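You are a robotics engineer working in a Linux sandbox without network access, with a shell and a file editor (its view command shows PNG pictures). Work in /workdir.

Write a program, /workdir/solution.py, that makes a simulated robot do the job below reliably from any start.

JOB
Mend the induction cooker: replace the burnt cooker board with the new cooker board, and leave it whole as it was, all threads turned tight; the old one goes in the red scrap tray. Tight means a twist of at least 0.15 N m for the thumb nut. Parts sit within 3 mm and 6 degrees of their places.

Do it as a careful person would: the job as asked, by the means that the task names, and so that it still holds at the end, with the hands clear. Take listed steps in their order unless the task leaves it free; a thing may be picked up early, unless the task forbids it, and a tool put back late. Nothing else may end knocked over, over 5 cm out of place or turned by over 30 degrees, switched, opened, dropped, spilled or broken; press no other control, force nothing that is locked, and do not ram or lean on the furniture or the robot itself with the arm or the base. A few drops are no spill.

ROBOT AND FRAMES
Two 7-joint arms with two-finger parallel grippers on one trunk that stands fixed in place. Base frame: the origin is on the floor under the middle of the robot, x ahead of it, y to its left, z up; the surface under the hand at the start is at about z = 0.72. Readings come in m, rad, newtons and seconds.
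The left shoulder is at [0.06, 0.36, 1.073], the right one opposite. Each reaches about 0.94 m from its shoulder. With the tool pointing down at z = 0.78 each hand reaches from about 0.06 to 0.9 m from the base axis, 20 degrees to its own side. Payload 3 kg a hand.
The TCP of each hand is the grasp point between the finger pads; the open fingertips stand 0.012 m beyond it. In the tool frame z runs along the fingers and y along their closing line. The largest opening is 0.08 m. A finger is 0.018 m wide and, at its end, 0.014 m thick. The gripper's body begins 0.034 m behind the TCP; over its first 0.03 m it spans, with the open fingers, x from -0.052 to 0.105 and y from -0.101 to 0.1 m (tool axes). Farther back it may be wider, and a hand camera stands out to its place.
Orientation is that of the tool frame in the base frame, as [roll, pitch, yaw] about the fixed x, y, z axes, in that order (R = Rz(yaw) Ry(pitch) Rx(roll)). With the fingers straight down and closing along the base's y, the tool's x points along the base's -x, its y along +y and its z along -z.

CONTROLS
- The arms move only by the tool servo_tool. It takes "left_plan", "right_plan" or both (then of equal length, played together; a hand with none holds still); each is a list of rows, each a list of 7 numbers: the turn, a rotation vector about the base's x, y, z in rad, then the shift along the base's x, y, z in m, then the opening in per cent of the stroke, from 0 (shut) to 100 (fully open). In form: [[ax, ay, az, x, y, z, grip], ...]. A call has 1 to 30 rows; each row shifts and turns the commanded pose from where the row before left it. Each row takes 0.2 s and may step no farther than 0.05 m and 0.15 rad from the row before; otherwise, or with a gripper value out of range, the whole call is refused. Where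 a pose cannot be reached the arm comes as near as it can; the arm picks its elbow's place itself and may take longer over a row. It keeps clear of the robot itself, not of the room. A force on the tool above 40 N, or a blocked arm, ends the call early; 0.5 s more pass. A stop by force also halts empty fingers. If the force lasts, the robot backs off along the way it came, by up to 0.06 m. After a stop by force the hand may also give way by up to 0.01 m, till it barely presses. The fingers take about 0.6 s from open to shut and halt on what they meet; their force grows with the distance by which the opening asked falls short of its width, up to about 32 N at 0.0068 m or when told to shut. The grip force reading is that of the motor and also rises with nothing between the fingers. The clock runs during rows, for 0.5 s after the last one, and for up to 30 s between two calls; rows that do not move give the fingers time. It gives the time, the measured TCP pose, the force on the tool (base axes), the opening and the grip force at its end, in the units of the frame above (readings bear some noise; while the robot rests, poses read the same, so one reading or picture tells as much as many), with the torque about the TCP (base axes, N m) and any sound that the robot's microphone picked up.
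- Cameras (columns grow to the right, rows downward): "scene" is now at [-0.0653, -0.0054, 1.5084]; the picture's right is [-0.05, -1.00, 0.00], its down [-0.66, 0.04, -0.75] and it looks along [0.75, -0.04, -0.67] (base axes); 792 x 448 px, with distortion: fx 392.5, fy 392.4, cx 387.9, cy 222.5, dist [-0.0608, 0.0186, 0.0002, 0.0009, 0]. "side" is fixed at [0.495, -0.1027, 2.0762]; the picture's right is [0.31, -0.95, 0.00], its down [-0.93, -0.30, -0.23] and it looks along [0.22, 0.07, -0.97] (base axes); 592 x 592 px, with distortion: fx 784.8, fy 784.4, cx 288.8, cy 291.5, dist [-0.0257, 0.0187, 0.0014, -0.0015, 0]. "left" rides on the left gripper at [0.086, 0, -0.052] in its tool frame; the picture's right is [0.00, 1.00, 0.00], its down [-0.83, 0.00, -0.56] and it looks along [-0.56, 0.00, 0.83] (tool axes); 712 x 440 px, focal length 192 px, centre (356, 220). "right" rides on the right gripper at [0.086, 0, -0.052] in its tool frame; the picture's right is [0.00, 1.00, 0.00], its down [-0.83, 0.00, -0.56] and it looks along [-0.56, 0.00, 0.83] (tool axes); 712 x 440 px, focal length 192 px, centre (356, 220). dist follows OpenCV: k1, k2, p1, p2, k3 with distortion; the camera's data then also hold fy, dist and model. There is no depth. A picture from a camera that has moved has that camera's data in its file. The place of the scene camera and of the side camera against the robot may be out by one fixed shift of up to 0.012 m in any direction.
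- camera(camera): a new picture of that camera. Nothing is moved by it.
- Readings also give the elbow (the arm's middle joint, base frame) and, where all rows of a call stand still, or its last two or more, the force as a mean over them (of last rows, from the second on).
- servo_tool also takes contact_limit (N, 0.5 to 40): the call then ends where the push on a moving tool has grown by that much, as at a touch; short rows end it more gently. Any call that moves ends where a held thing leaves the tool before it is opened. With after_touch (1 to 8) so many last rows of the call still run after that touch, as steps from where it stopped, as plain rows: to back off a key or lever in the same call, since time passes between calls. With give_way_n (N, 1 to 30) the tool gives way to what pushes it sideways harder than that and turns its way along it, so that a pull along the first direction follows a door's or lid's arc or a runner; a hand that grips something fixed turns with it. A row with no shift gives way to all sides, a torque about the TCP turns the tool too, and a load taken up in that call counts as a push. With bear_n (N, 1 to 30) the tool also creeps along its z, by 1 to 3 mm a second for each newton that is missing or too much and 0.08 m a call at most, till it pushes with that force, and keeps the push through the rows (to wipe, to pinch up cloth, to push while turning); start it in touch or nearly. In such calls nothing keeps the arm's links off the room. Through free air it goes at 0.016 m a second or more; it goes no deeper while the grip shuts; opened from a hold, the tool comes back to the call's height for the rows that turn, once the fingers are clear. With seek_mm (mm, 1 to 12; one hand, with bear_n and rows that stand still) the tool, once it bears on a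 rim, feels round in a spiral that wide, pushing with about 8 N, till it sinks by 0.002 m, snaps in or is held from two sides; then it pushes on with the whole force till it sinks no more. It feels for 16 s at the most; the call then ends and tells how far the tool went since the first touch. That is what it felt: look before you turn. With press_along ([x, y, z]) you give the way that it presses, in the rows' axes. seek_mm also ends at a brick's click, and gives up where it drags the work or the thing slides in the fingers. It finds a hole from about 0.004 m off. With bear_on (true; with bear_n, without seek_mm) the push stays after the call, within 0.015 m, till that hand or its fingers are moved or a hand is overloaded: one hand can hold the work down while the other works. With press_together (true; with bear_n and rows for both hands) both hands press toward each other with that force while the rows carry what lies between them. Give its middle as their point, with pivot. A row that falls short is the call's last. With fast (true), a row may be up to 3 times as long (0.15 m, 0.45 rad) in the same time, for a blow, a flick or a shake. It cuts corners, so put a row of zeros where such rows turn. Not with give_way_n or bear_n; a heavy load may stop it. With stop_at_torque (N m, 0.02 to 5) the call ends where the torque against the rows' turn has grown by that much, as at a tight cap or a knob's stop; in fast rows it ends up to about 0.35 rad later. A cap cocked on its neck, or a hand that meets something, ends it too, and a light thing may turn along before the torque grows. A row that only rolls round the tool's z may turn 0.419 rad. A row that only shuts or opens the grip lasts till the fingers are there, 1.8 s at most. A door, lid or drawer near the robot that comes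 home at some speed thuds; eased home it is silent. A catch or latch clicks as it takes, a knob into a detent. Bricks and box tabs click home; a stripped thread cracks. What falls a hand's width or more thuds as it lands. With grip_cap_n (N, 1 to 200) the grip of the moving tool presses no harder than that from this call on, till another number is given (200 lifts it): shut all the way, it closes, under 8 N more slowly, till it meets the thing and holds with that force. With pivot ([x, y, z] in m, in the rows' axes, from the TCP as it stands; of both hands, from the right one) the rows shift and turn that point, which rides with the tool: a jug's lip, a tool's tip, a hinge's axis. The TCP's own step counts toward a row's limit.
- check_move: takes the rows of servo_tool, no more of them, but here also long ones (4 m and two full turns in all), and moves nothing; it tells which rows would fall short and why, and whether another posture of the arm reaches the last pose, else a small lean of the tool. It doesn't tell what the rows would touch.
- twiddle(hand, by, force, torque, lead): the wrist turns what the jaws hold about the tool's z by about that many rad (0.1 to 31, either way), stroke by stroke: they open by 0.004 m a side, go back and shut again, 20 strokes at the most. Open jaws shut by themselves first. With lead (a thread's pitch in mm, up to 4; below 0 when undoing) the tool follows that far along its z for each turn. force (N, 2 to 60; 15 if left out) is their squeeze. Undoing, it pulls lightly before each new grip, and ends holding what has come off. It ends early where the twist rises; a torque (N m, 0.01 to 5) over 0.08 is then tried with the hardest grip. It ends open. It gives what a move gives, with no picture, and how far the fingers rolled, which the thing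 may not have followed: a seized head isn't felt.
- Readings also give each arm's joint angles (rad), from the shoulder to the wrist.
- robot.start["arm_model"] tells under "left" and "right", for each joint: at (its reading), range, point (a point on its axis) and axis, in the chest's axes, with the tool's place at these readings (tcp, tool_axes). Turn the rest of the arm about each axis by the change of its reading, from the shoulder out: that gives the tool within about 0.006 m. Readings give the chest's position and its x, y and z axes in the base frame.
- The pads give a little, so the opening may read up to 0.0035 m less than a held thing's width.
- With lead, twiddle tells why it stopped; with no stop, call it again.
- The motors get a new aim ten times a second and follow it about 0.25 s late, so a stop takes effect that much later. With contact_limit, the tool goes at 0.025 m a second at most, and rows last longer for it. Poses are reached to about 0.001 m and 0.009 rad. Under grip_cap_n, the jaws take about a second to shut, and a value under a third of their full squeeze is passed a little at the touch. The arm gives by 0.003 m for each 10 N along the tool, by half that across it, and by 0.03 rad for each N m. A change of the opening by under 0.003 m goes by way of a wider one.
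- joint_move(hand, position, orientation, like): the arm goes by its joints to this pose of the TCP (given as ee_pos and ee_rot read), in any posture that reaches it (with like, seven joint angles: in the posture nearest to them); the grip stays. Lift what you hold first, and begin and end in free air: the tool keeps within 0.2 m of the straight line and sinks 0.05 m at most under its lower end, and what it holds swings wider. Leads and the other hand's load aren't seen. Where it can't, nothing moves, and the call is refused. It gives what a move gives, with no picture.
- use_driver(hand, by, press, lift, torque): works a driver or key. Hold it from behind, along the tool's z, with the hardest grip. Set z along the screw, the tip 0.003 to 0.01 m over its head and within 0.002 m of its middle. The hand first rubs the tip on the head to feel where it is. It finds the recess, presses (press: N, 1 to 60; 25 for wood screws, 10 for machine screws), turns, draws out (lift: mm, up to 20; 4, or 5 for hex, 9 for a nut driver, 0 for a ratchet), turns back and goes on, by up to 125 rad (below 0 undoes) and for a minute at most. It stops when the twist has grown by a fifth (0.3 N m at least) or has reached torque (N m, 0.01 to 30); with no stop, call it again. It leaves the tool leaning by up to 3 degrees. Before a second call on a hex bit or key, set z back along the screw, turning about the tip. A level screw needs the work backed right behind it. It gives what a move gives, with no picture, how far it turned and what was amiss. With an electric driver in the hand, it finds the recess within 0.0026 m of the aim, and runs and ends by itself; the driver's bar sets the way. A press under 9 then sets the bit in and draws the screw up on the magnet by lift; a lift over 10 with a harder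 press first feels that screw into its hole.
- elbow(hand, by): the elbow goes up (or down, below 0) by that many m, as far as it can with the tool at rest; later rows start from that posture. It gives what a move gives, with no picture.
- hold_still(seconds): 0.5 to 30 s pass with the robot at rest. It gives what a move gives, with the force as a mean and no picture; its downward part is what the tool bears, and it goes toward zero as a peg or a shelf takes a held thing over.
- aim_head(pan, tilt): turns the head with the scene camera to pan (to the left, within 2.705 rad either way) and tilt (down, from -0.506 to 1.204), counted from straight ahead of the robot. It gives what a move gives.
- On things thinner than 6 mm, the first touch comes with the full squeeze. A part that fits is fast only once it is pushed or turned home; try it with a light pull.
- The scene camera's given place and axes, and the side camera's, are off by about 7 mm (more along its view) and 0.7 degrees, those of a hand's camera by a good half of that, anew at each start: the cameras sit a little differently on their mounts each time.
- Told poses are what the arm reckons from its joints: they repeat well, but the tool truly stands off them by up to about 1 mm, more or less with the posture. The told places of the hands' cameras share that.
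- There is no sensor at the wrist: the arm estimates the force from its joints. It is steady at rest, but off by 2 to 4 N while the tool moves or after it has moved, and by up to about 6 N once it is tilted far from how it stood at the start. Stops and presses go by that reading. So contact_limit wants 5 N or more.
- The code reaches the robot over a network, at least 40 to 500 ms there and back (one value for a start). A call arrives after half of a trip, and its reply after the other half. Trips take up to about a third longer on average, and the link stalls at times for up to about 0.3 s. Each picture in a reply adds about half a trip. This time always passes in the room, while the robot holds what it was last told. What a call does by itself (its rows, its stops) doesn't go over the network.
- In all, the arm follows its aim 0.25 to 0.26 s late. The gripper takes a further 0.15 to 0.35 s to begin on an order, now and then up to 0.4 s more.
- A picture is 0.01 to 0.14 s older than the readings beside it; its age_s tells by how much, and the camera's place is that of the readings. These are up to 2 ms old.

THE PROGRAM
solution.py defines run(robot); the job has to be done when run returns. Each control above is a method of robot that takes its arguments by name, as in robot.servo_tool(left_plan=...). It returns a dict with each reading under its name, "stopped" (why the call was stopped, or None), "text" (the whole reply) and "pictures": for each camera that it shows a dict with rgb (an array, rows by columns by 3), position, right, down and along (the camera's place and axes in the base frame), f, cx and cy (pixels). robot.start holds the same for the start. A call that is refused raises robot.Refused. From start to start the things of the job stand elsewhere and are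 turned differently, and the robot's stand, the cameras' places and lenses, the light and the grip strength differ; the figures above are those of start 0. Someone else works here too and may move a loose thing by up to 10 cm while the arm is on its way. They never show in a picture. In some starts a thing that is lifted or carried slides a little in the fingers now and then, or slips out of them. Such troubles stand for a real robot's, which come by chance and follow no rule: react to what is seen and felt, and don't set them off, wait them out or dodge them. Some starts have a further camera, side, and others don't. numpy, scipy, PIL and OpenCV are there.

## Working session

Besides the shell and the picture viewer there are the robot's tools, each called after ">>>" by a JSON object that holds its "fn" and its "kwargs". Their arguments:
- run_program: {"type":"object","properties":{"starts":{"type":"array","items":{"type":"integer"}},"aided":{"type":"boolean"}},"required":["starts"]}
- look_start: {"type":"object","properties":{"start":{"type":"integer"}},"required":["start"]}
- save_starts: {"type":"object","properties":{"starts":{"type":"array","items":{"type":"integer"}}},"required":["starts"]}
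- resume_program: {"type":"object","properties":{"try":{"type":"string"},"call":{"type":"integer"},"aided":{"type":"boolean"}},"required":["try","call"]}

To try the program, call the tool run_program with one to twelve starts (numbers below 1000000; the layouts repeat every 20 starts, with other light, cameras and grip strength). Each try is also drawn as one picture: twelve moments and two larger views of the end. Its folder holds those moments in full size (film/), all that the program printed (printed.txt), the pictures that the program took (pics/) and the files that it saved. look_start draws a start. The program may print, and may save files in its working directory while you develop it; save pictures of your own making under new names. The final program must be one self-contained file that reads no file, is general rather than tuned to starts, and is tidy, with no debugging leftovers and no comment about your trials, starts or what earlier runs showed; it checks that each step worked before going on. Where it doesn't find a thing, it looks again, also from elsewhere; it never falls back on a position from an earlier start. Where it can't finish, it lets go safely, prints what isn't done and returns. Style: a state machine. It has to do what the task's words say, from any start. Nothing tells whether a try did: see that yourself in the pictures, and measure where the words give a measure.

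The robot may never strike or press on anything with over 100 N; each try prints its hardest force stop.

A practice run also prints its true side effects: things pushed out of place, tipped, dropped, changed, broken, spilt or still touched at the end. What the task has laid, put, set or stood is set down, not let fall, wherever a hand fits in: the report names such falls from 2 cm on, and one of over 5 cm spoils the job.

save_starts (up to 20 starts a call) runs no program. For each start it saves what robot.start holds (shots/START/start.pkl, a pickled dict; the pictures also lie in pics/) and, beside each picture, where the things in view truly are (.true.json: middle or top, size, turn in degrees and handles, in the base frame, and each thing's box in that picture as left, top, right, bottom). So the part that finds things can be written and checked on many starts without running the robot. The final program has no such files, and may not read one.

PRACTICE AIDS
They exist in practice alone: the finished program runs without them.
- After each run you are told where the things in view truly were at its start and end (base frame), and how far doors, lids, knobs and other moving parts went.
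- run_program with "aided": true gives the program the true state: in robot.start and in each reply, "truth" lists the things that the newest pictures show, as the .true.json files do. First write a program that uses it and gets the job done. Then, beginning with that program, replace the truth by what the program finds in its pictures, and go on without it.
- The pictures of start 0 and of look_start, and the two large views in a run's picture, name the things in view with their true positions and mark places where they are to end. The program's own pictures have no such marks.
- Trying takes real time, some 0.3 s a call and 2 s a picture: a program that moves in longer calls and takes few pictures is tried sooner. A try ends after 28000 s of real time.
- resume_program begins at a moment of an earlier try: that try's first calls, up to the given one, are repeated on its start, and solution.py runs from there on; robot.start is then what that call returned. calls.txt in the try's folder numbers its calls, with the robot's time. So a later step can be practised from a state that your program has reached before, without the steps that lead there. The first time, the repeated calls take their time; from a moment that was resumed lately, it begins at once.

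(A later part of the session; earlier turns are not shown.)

```bash
cd /workdir; awk '/===== DRAW_NEAR/{f=1} f{print} /#64 /{exit}' runs/021_start47/dbg.txt | cut -c1-170 | head -34; echo ...; awk '/#78 /{f=1} f{print} /#150 /{exit}' runs/021_start47/dbg.txt | grep -v let_go | cut -c1-170 | head -130
```

```text
  66.0 #39 ===== DRAW_NEAR cooker | LOO LOO LOO MOU MOU MOU MOU MOU drawn 0
  77.2 #40    . l 13 [519.8, 379.3, 960.2] F [0.1, -1.3, -0.4] Tz 0.07 w 0.08
  77.2 #40 > locate right cooker
  80.8 #41    . r 10 [745.2, -91.2, 841.2] F [1.2, -0.1, -1.8] Tz -0.12 w 0.08
  80.8 #42   see cooker True (745.6 -90.5 720.0 y-0.5 t0.0) 0.83/0.50 [42] true(745 -90 720 y0 t0)
  80.8 #42 > slide_cooker right
  85.4 #43    . r 13 [612.5, -88.2, 776.4] F [0.3, -1.3, 0.0] Tz -0.1 w 0.0178
  86.5 #44    . r 0 [612.4, -88.3, 776.3] F [0.3, -1.0, -0.5] Tz -0.09 w 0.0178
  87.6 #45    . r 0 [612.5, -88.3, 776.3] F [0.2, -0.9, -0.4] Tz -0.05 w 0.0178
  88.7 #46    . r 0 [612.5, -88.3, 776.3] F [0.3, -1.0, -0.5] Tz -0.06 w 0.0178
  91.1 #47    . r 7 [611.1, -89.2, 754.9] F [-0.6, 0.4, -0.1] Tz 0.02 w 0.0178
  92.3 #48    . r 1 [611.7, -89.4, 755.0] F [0.8, 0.3, 0.8] Tz 0.06 w 0.0029
  99.2 #49    . r 30 [503.3, -89.7, 756.3] F [2.6, -0.7, -7.9] Tz -0.09 w 0.0029
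 101.6 #50    . r 8 [488.4, -89.9, 755.5] F [-2.8, -5.5, 2.1] Tz -0.06 w 0.0029
 103.4 #51    . r 1 [488.4, -89.9, 755.5] F [1.0, -0.7, -1.8] Tz -0.07 w 0.0179
 105.0 #52    . r 4 [489.6, -89.4, 774.2] F [0.6, 0.5, -2.7] Tz -0.11 w 0.0179
 105.0 #52 > locate right cooker
 108.2 #53    . r 12 [619.5, -92.4, 839.4] F [-2.5, -0.3, -1.0] Tz -0.08 w 0.0798
 108.2 #54   see cooker True (621.6 -92.4 719.8 y-1.0 t0.0) 0.80/0.50 [54] true(621 -92 720 y-1 t0)
 108.2 #54 ===== UNSCREW right thumb nut | LOO LOO LOO MOU MOU MOU MOU MOU drawn 124
 112.1 #55    . r 9 [517.6, -380.2, 957.9] F [-1.2, -1.6, -0.9] Tz -0.08 w 0.0798
 112.1 #56 > free_spot right right thumb nut
 112.1 #56 < free_spot [ 0.588 -0.302]
 112.1 #56 > locate right cooker
 116.0 #57    . r 9 [619.4, -94.4, 839.2] F [-0.3, -0.4, -0.9] Tz -0.02 w 0.0798
 116.0 #58   see cooker True (621.9 -92.3 719.9 y-1.1 t0.0) 0.78/0.50 [58] true(621 -92 720 y-1 t0)
 121.0 #59    . r 15 [681.4, -174.0, 797.9] F [-0.9, -1.1, -0.8] Tz -0.1 w 0.0302
 121.0 #59 > centre_on right right thumb nut
 121.0 #60   see cooker True (622.3 -91.4 720.0 y-1.1 t0.0) 0.82/0.50 [60] true(621 -92 720 y-1 t0)
 121.0 #60   see right thumb nut True (683.9 -171.6 764.0 y-1.1 t0.0) 0.85/0.50 [60] true(684 -171 764 y-1 t0)
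 122.8 #61    . r 2 [684.2, -172.1, 798.0] F [-2.1, -1.8, -1.8] Tz -0.08 w 0.0302
 122.8 #61 < centre_on -0.0000
 124.8 #62    . r 6 [684.1, -172.2, 779.4] F [-0.2, 0.5, 1.7] Tz -0.05 w 0.0302
 124.8 #62 > centre_on right right thumb nut
...
 165.5 #78    . r 11 [684.7, -172.1, 785.1] F [-1.7, 1.3, -1.5] Tz -0.04 w 0.0294
 169.7 #79    . r 11 [683.9, -172.1, 784.7] F [1.4, -1.2, -2.8] Tz -0.04 w 0.021
 169.7 #79 > comes_free
 170.9 #80    . r 2 [683.8, -171.5, 786.6] F [1.9, -0.7, -9.5] Tz -0.18 w 0.021
 170.9 #80 < comes_free True
 173.3 #81    . r 8 [683.9, -170.7, 804.0] F [-0.3, 1.4, -12.3] Tz -0.22 w 0.0208
 173.3 #82   see right thumb nut True (683.6 -170.4 786.6 y165.7 t0.0) 0.71/0.50 [82] true(683 -170 786 y-70 t4)
 173.3 #82 > lay_down right
 173.3 #82 > free_spot right right thumb nut
 173.3 #82 < free_spot [ 0.588 -0.302]
 173.3 #82 > set_down right
 178.8 #83    . r 21 [585.3, -303.2, 804.1] F [-0.6, 1.4, -10.1] Tz 0.0 w 0.021
 178.8 #84   see right thumb nut True (585.2 -302.7 784.8 y0.3 t0.0) 0.65/0.50 [84] true(585 -303 784 y126 t5)
 180.3 #85    . r 1 [585.5, -303.6, 804.1] F [-1.2, 1.1, -11.8] Tz -0.01 w 0.021
 182.7 #86    . r 20 [585.9, -306.1, 788.0] F [-0.8, -3.0, -8.0] Tz -0.11 w 0.0206 stopped in row 8 (right hand): the force on the tool changed by as much as was asked; t
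 182.7 #86 !!! While trying to unscrew the right thumb nut: the hand met something on its way down
 183.7 #87    . r 1 [585.9, -305.6, 787.9] F [1.0, -5.6, -6.9] Tz -0.05 w 0.0206
 183.7 #87 > comes_free
 184.9 #88    . r 2 [585.5, -304.7, 790.6] F [-0.1, -4.1, -9.5] Tz -0.11 w 0.0206
 184.9 #88 < comes_free True
 184.9 #88 > lay_down right
 184.9 #88 > free_spot right right thumb nut
 184.9 #88 < free_spot [ 0.588 -0.346]
 184.9 #88 > set_down right
 187.7 #89    . r 5 [587.3, -343.7, 803.8] F [-0.7, 0.1, -9.2] Tz 0.06 w 0.0206
 187.7 #90   see right thumb nut True (587.1 -343.2 783.3 y0.0 t0.0) 0.68/0.50 [90] true(587 -343 782 y126 t5)
 189.1 #91    . r 1 [587.3, -343.7, 803.8] F [-0.7, 0.4, -9.1] Tz 0.05 w 0.0206
 191.4 #92    . r 20 [588.1, -345.4, 789.7] F [-0.1, -1.9, -7.3] Tz -0.03 w 0.0205 stopped in row 7 (right hand): the force on the tool changed by as much as was asked; t
 192.4 #93    . r 1 [587.6, -345.1, 789.7] F [0.0, -4.7, -7.7] Tz -0.02 w 0.0205
 192.4 #93 > comes_free
 193.6 #94    . r 2 [588.0, -344.0, 792.1] F [-0.4, -3.2, -9.4] Tz -0.09 w 0.0205
 193.6 #94 < comes_free True
 193.6 #94 > lay_down right
 193.6 #94 > free_spot right right thumb nut
 193.6 #94 < free_spot [ 0.626 -0.302]
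 193.6 #94 > set_down right
 195.6 #95    . r 6 [626.0, -301.2, 805.5] F [1.2, -3.5, -7.5] Tz -0.07 w 0.0206
 195.6 #96   see right thumb nut True (626.1 -300.7 783.7 y0.1 t0.0) 0.76/0.50 [96] true(626 -301 782 y126 t5)
 197.1 #97    . r 1 [625.9, -301.2, 805.3] F [0.0, -3.6, -7.9] Tz -0.1 w 0.0206
 199.6 #98    . r 20 [626.0, -301.7, 790.9] F [-0.9, -5.4, -6.8] Tz -0.01 w 0.0203 stopped in row 8 (right hand): the force on the tool changed by as much as was asked; t
 200.6 #99    . r 1 [626.0, -301.7, 790.8] F [-1.4, -5.2, -6.0] Tz 0.05 w 0.0203
 200.6 #99 > comes_free
 201.8 #100    . r 2 [625.5, -301.2, 793.2] F [1.1, -4.1, -9.6] Tz 0.01 w 0.0203
 201.8 #100 < comes_free True
 201.8 #100 > lay_down right
 201.8 #100 > free_spot right right thumb nut
 201.8 #100 < free_spot [ 0.586 -0.384]
 201.8 #100 > set_down right
 204.1 #101    . r 7 [585.4, -382.2, 806.8] F [-1.3, 1.4, -8.6] Tz -0.06 w 0.0203
 204.1 #102   see right thumb nut True (585.3 -381.7 783.6 y0.1 t0.0) 0.62/0.50 [102] true(586 -382 782 y126 t5)
 205.6 #103    . r 1 [585.4, -382.3, 806.5] F [-0.6, -0.6, -8.4] Tz -0.01 w 0.0203
 207.9 #104    . r 20 [585.9, -385.0, 792.1] F [-2.3, -3.7, -8.1] Tz 0.04 w 0.0203 stopped in row 8 (right hand): the force on the tool changed by as much as was asked; t
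 208.8 #105    . r 1 [586.0, -385.0, 792.0] F [-2.5, -4.7, -7.2] Tz 0.0 w 0.0203
 208.8 #105 > comes_free
 210.1 #106    . r 2 [585.5, -383.0, 793.7] F [-0.2, -2.7, -9.8] Tz -0.17 w 0.0203
 211.0 #107    . r 1 [585.9, -383.5, 792.5] F [-2.2, -1.8, -6.0] Tz -0.12 w 0.0203
 211.0 #107 < comes_free False
 213.1 #108    . r 1 [586.2, -383.2, 793.1] F [0.5, 0.3, 0.4] Tz -0.11 w 0.0283
 215.0 #109    . r 5 [585.2, -382.8, 840.0] F [-2.0, -0.3, 0.0] Tz -0.08 w 0.0283
 215.0 #109 ===== FIND right thumb nut | LOO LOO LOO MOU MOU LOS MOU MOU drawn 124
 215.0 #109 > locate right right thumb nut
 216.5 #110    . r 1 [585.2, -381.3, 839.8] F [-0.6, -1.1, -0.5] Tz -0.07 w 0.08
 216.5 #111   see right thumb nut False None 0.00/0.77 [] true(586 -383 768 y126 t0)
 220.4 #112    . r 12 [585.7, -380.6, 839.6] F [-0.4, -1.6, -0.9] Tz -0.04 w 0.08
 220.4 #113   see right thumb nut True (586.7 -383.1 767.2 y0.0 t0.0) 0.79/0.55 [111, 113] true(586 -383 768 y126 t0)
 220.4 #113 ===== UNSCREW front thumb nut | LOO LOO LOO MOU MOU LOO MOU MOU drawn 124
 225.3 #114    . r 12 [519.5, -377.3, 959.0] F [-0.1, -0.5, -2.5] Tz -0.05 w 0.08
 225.3 #115 > free_spot right front thumb nut
 225.3 #115 < free_spot [ 0.586 -0.438]
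 225.3 #115 > locate right cooker
 229.1 #116    . r 9 [621.5, -89.3, 840.4] F [-1.8, 1.9, -0.9] Tz -0.07 w 0.08
 230.5 #117    . r 0 [621.8, -89.8, 840.4] F [-2.3, -1.0, 0.1] Tz -0.03 w 0.08
 230.5 #118   see cooker False (623.4 -99.5 720.1 y4.4 t0.0) 0.06/0.50 [118] true(579 -282 720 y-35 t0)
 230.5 #118   see cooker True (578.0 -282.0 720.1 y-35.4 t0.0) 0.79/0.72 [118] true(579 -282 720 y-35 t0)
 238.4 #119    . r 13 [510.9, -234.6, 799.9] F [-0.6, -1.1, 2.5] Tz -0.03 w 0.0296
 238.4 #119 > centre_on right front thumb nut
 238.4 #120   see cooker True (579.8 -282.3 720.5 y-35.3 t0.1) 0.89/0.50 [120] true(579 -282 720 y-35 t0)
 238.4 #120   see front thumb nut True (512.8 -234.8 764.5 y-35.3 t0.0) 0.76/0.50 [120] true(512 -235 764 y-35 t0)
 240.8 #121    . r 1 [512.8, -234.8, 798.4] F [-0.1, -0.6, -0.7] Tz -0.08 w 0.0296
 240.8 #121 < centre_on -0.0001
 242.8 #122    . r 6 [512.7, -234.8, 780.2] F [0.3, 0.3, -0.6] Tz -0.06 w 0.0296
 242.8 #122 > centre_on right front thumb nut
 242.8 #123   see cooker True (579.4 -282.3 720.4 y-35.4 t0.1) 0.79/0.50 [123] true(579 -282 720 y-35 t0)
 242.8 #123   see front thumb nut True (512.4 -234.8 764.4 y-35.4 t0.0) 0.78/0.50 [123] true(512 -235 764 y-35 t0)
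 244.3 #124    . r 1 [512.4, -235.7, 780.4] F [0.6, 1.0, 1.8] Tz -0.04 w 0.0296
 244.3 #124 < centre_on -0.0000
 247.7 #125    . r 11 [511.7, -235.7, 781.2] F [-3.5, -0.7, -3.0] Tz 0.05 w 0.0206
 251.2 #126    . r 11 [513.1, -235.5, 782.2] F [-1.6, -0.6, 0.2] Tz 0.01 w 0.0286
 254.5 #127    . r 11 [511.4, -235.4, 782.3] F [-4.5, 0.2, -4.3] Tz -0.03 w 0.0213
 257.9 #128    . r 11 [512.7, -236.2, 783.2] F [0.8, 0.1, 0.5] Tz -0.08 w 0.0293
 261.3 #129    . r 11 [510.8, -235.5, 783.4] F [-6.3, 0.4, -1.7] Tz 0.0 w 0.0211
 265.1 #130    . r 11 [513.0, -236.5, 784.2] F [-1.2, -2.5, -1.2] Tz -0.09 w 0.0291
 265.1 #130 > centre_on right front thumb nut
 265.1 #131   see cooker True (578.9 -282.0 720.5 y-35.1 t0.1) 0.85/0.50 [131] true(579 -281 720 y-35 t0)
 265.1 #131   see front thumb nut True (511.7 -234.7 766.3 y-35.1 t0.0) 0.68/0.50 [131] true(511 -235 766 y-66 t0)
 266.6 #132    . r 1 [511.8, -235.2, 781.9] F [0.2, 0.7, -0.9] Tz -0.01 w 0.0291
 266.6 #132 < centre_on 0.0018
 270.1 #133    . r 11 [511.0, -235.5, 782.3] F [-4.1, -0.7, -4.0] Tz -0.08 w 0.0206
 273.9 #134    . r 11 [511.7, -235.8, 783.0] F [0.3, -1.8, 1.3] Tz -0.01 w 0.0286
 277.4 #135    . r 11 [510.8, -235.4, 783.4] F [-2.3, -0.8, 1.0] Tz -0.1 w 0.0214
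 277.4 #135 > comes_free
 278.6 #136    . r 2 [511.3, -235.3, 784.4] F [-1.5, 0.5, -3.4] Tz -0.09 w 0.0214
 279.5 #137    . r 1 [510.9, -235.0, 783.2] F [-1.4, 0.0, -1.7] Tz 0.03 w 0.0214
 279.5 #137 < comes_free False
 283.0 #138    . r 11 [511.7, -235.8, 784.2] F [-1.4, -0.2, -0.4] Tz -0.03 w 0.0294
 286.4 #139    . r 11 [510.5, -235.2, 784.8] F [-1.3, -0.3, -4.7] Tz -0.01 w 0.021
 286.4 #139 > comes_free
 287.5 #140    . r 2 [510.7, -235.3, 785.2] F [-2.3, -0.7, -9.2] Tz 0.05 w 0.021
 288.5 #141    . r 1 [511.2, -235.0, 784.7] F [-3.7, -2.4, -3.3] Tz 0.0 w 0.0208
 288.5 #141 < comes_free False
 291.7 #142    . r 11 [511.9, -236.1, 785.1] F [-0.5, 0.0, -2.2] Tz -0.09 w 0.0286
 291.7 #142 > centre_on right front thumb nut
 291.7 #143   see cooker True (578.3 -281.7 720.1 y-35.1 t0.1) 0.87/0.50 [143] true(578 -281 720 y-35 t0)
 291.7 #143   see front thumb nut True (511.1 -234.5 767.8 y-35.1 t0.0) 0.80/0.50 [143] true(511 -234 768 y-95 t0)
 293.2 #144    . r 1 [510.9, -234.5, 785.1] F [0.6, -2.6, -1.5] Tz -0.02 w 0.0286
 293.2 #144 < centre_on 0.0038
 296.6 #145    . r 11 [511.1, -234.7, 785.1] F [-0.2, -0.4, -3.6] Tz -0.05 w 0.0211
 296.6 #145 > comes_free
 297.8 #146    . r 2 [511.1, -234.8, 785.4] F [1.6, 0.0, -10.2] Tz -0.03 w 0.0211
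 298.8 #147    . r 1 [511.0, -234.8, 785.1] F [-1.7, -0.3, -4.8] Tz -0.09 w 0.0211
 298.8 #147 < comes_free False
 302.2 #148    . r 11 [511.1, -234.9, 785.3] F [-1.1, -0.5, -1.0] Tz 0.0 w 0.0291
 305.6 #149    . r 11 [510.0, -234.7, 785.5] F [-3.5, -0.9, -3.0] Tz -0.09 w 0.0214
 305.6 #149 > comes_free
 306.8 #150    . r 2 [510.5, -234.6, 786.5] F [-3.7, -0.9, -7.4] Tz -0.08 w 0.0214
```

View /workdir/runs/021_start47/film.png

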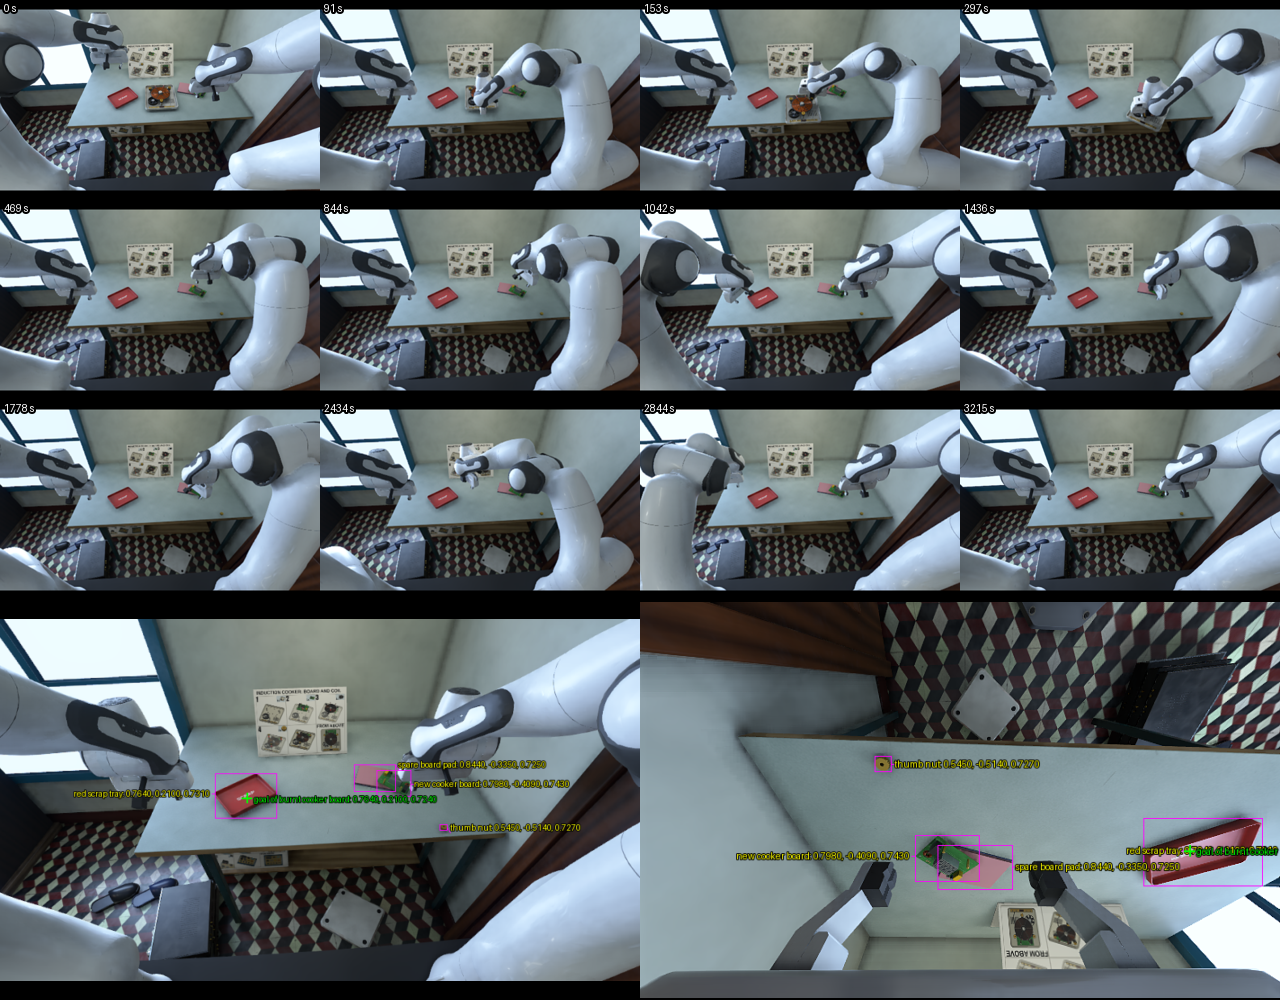

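```bash
cd /workdir && ls && wc -l src/*.py && cat src/f_arm.py
```

```text
__pycache__
dev
pics
runs
shots
solution.py
src
start0
   85 src/a_geometry.py
   94 src/b_shape.py
  123 src/c_parts.py
  176 src/d_vision.py
  281 src/e_part.py
  193 src/f_arm.py
  598 src/g_job.py
 1550 total

# -------------------------------------------------------------------- arms

HAND_CAMERA = frame(np.column_stack([(0, 1, 0), (-0.8269, 0, -0.5624), (-0.5624, 0, 0.8269)]), (0.0865, 0, -0.0517))
REACH = 0.785  # from above the shoulder, with the fingers straight down
WRIST_LENGTH = 0.207
FULL_OPENING = 0.08
EASY_TWIST = 2.1  # to either side of the wrist's easiest yaw
STROKE = 4.0
TRAVEL_Z = TABLE + 0.12


class Setback(Exception):
    """A step did not work as it should."""


class Arm:
    def __init__(self, robot, name):
        self.robot, self.name = robot, name
        self.side = 1 if name == "left" else -1
        self.shoulder = np.array([0.06, 0.36 * self.side])
        self.mount = np.eye(4)  # of the hand camera, against its told pose
        self.bare = None  # the points of GRID where it last saw nothing but the table's top
        self.load, self.load_width = None, 0.0
        self.read(robot.start)
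        self.aim, self.opening = self.measured, FULL_OPENING

    def read(self, reply):
        def reading(name):
            return np.array(reply[f"{self.name}_{name}"], float)

        self.pose = frame(Rotation.from_euler("xyz", reading("ee_rot")).as_matrix(), reading("ee_pos"))
        self.measured = aim_of(self.pose, self.bearing(self.pose[:3, 3]) + self.side * reading("joint angles")[6])
        self.width = float(reading("gripper_width"))
        self.twist = reading("ft_torque")[2]
        self.elbow_out = self.side * carry(inverse(level(*self.shoulder, 0, self.bearing(self.measured))), reading("elbow"))[1]
        if self.load:
            self.load.pose = self.pose @ self.load.in_hand

    def take(self, part):
        part.status, part.in_hand = Status.HELD, inverse(self.pose) @ part.pose
        self.load, self.load_width = part, self.width

    def give_up_load(self, status):
        self.load.status, self.load = status, None

    @property
    def is_holding(self):
        return self.load is not None and self.width > 0.6 * self.load_width

    def look(self):
        picture = self.robot.camera(camera=self.name)["pictures"][self.name]
        return View(picture, self.mount, HAND_CAMERA, self.width)

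    def bearing(self, point):
        return math.atan2(point[1] - self.shoulder[1], point[0] - self.shoulder[0])

    def reaches(self, point, beyond=0.0):
        return gap(point, self.shoulder) < REACH + beyond

    def within_reach(self, point):
        """The nearest place, seen from above, that the fingers reach straight down."""
        return self.shoulder + (point[:2] - self.shoulder) * min(1.0, REACH / gap(point, self.shoulder))

    def easy_yaw(self, point):
        return self.bearing(point) - 0.25 * self.side

    def stroke_yaws(self, point):
        """The clockwise and the anticlockwise end of a stroke of the wrist."""
        return self.bearing(point) - 0.6 * self.side + np.array([-0.5, 0.5]) * STROKE

    def aim_for(self, pose):
        """The aim for a tool pose, leaning outward as far as the reach demands."""
        aim = aim_of(pose, self.easy_yaw(pose[:3, 3]))
        bearing = self.bearing(aim)
        outward = np.array([math.sin(bearing), -math.cos(bearing)])
        needed = math.asin(np.clip((gap(aim, self.shoulder) - REACH - 5 * MM) / WRIST_LENGTH, -1, 0.6))
        aim[4:] += outward * max(0.0, needed - aim[4:] @ outward)
        return aim

    def strain(self, pose):
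        return abs(self.aim_for(pose)[3] - self.easy_yaw(pose[:3, 3]))

    def rows(self, aim=None, opening=None, pace=0.04, turn=0.14):
        """The rows that lead in a straight line from the last aim to this one."""
        start = self.aim
        self.aim = start if aim is None else np.array(aim, float)
        self.opening = self.opening if opening is None else min(opening, FULL_OPENING)
        change = self.aim - start
        count = math.ceil(max(np.linalg.norm(change[:3]) / pace,
                              (abs(change[3]) + np.linalg.norm(change[4:])) / turn, 0.5) - 1e-6)
        poses = [pose_of(start + change * k / count) for k in range(count + 1)]
        return [[*rotation_vector(b[:3, :3] @ a[:3, :3].T), *(change[:3] / count), 100 * self.opening / FULL_OPENING]
                for a, b in zip(poses, poses[1:])]

    def play(self, rows, **limits):
        """Tells whether one of the limits ended the move. Any other stop is a setback."""
        for first in range(0, len(rows), 30):
            plan = {f"{self.name}_plan": np.array(rows[first:first + 30]).tolist()}
            reply = self.robot.servo_tool(**plan, **limits)
            self.read(reply)
            if reply["stopped"]:
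                self.aim = self.measured
                if "asked" not in reply["stopped"]:
                    raise Setback(reply["stopped"].split(";")[0])
                return True
        if np.linalg.norm(self.aim[:3] - self.measured[:3]) > 10 * MM:
            self.aim = self.measured
            raise Setback(f"the {self.name} arm fell short of its aim")
        return False

    def changed(self, dz=0.0, yaw=None):
        """The present aim, higher by dz and, if given, with another yaw."""
        return np.r_[self.aim[:2], self.aim[2] + dz, self.aim[3] if yaw is None else yaw, self.aim[4:]]

    def rise(self, dz, pace=0.02, **limits):
        return self.play(self.rows(self.changed(dz), pace=pace), **limits)

    def set_jaws(self, opening):
        self.play(self.rows(opening=opening))

    def tuck_elbow(self):
        """Turns of the wrist swing the elbow outward, where a wall may be."""
        for _ in range(3):
            if self.elbow_out > 0.04:
                self.read(self.robot.elbow(hand=self.name, by=0.2))
                self.aim = self.measured

    def travel(self, aim, height=TRAVEL_Z, opening=None, pace=0.04):
        """Goes up to the height, over to the place and, if the aim is lower, down to it."""
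        above = np.r_[aim[:2], max(aim[2], height), aim[3:]]
        while aim[1] * self.side > 0.39 and (self.aim[3] - aim[3]) * self.side > 1.2:  # far out, turn in stages
            self.travel(np.r_[above[:3], self.aim[3] - self.side, above[4:]], height, opening, pace)
        rows = self.rows(self.changed(height - self.aim[2]), pace=pace / 2) if self.aim[2] < height - MM else []
        rows += self.rows(above, opening, pace)
        self.play(rows + (self.rows(aim, pace=pace / 2) if aim[2] < height else []))
        self.tuck_elbow()

    def look_from(self, point, z, twist=0.0):
        """A picture from above a point, with the wrist twisted so much toward the other arm."""
        place = self.within_reach(point)
        self.travel(np.r_[place, z, self.bearing(place) - twist * self.side, 0, 0], opening=None if self.load else FULL_OPENING)
        return self.look()

    def park(self):
        aim = np.array([0.52, 0.38 * self.side, TABLE + 0.24, 0, 0, 0])
        if not np.allclose(aim, self.aim):
            self.travel(aim)

    def look_over_table(self):
        self.park()
        colours, shown = self.look().from_above(TABLE)
        colours = cv2.GaussianBlur(colours, (0, 0), 1.0) + 4.0
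        own_side = np.linalg.norm(GRID - (0.7, 0.35 * self.side), axis=2) < 0.25
        ratios = np.log(colours / np.median(colours[shown & own_side], axis=0))
        self.bare = shown & (np.ptp(ratios, axis=2) < 0.3) & (ratios.mean(2) > -0.75)

    def steered(self, view, pose):
        """The aim that takes the tool from where it was in the view to the pose."""
        return self.aim + aim_of(pose, self.aim[3]) - aim_of(view.tool, self.aim[3])

    def descend(self, aim):
        """A short move near things, which must not touch any before its very end."""
        touched = self.play(self.rows(aim, pace=3 * MM, turn=0.05), contact_limit=9)
        if touched and np.linalg.norm(self.measured[:3] - aim[:3]) > 1.5 * MM:
            raise Setback("the hand met something on its way down")

    def touch_down(self, depth):
        return self.rise(-depth, pace=0.7 * MM, contact_limit=6)

    def regrip(self, yaw, dz=0.0):
        """Opens the jaws a little and turns them back round a nut."""
        self.play(self.rows(opening=Nut.width + 8 * MM) + self.rows(self.changed(dz, yaw), turn=0.41))

    def comes_free(self):
        """Pulls lightly at the gripped nut. A nut on its thread holds the hand back."""
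        z = self.measured[2]
        self.rise(2.6 * MM, pace=1.3 * MM)
        free = self.measured[2] - z > 1.7 * MM
        if not free:
            self.rise(-2.6 * MM)
        return free

    def felt_twist(self):
        """Shuts the jaws on a nut and turns on in small steps; tells the twist that the nut stood against."""
        def creep():
            self.play(self.rows(self.changed(0.0, self.aim[3] - 0.04), turn=0.02))
            return self.twist

        idle = np.mean([creep() for _ in range(7)])
        self.set_jaws(0)
        return np.convolve([creep() - idle for _ in range(16)], np.ones(3) / 3, "valid").max()
```

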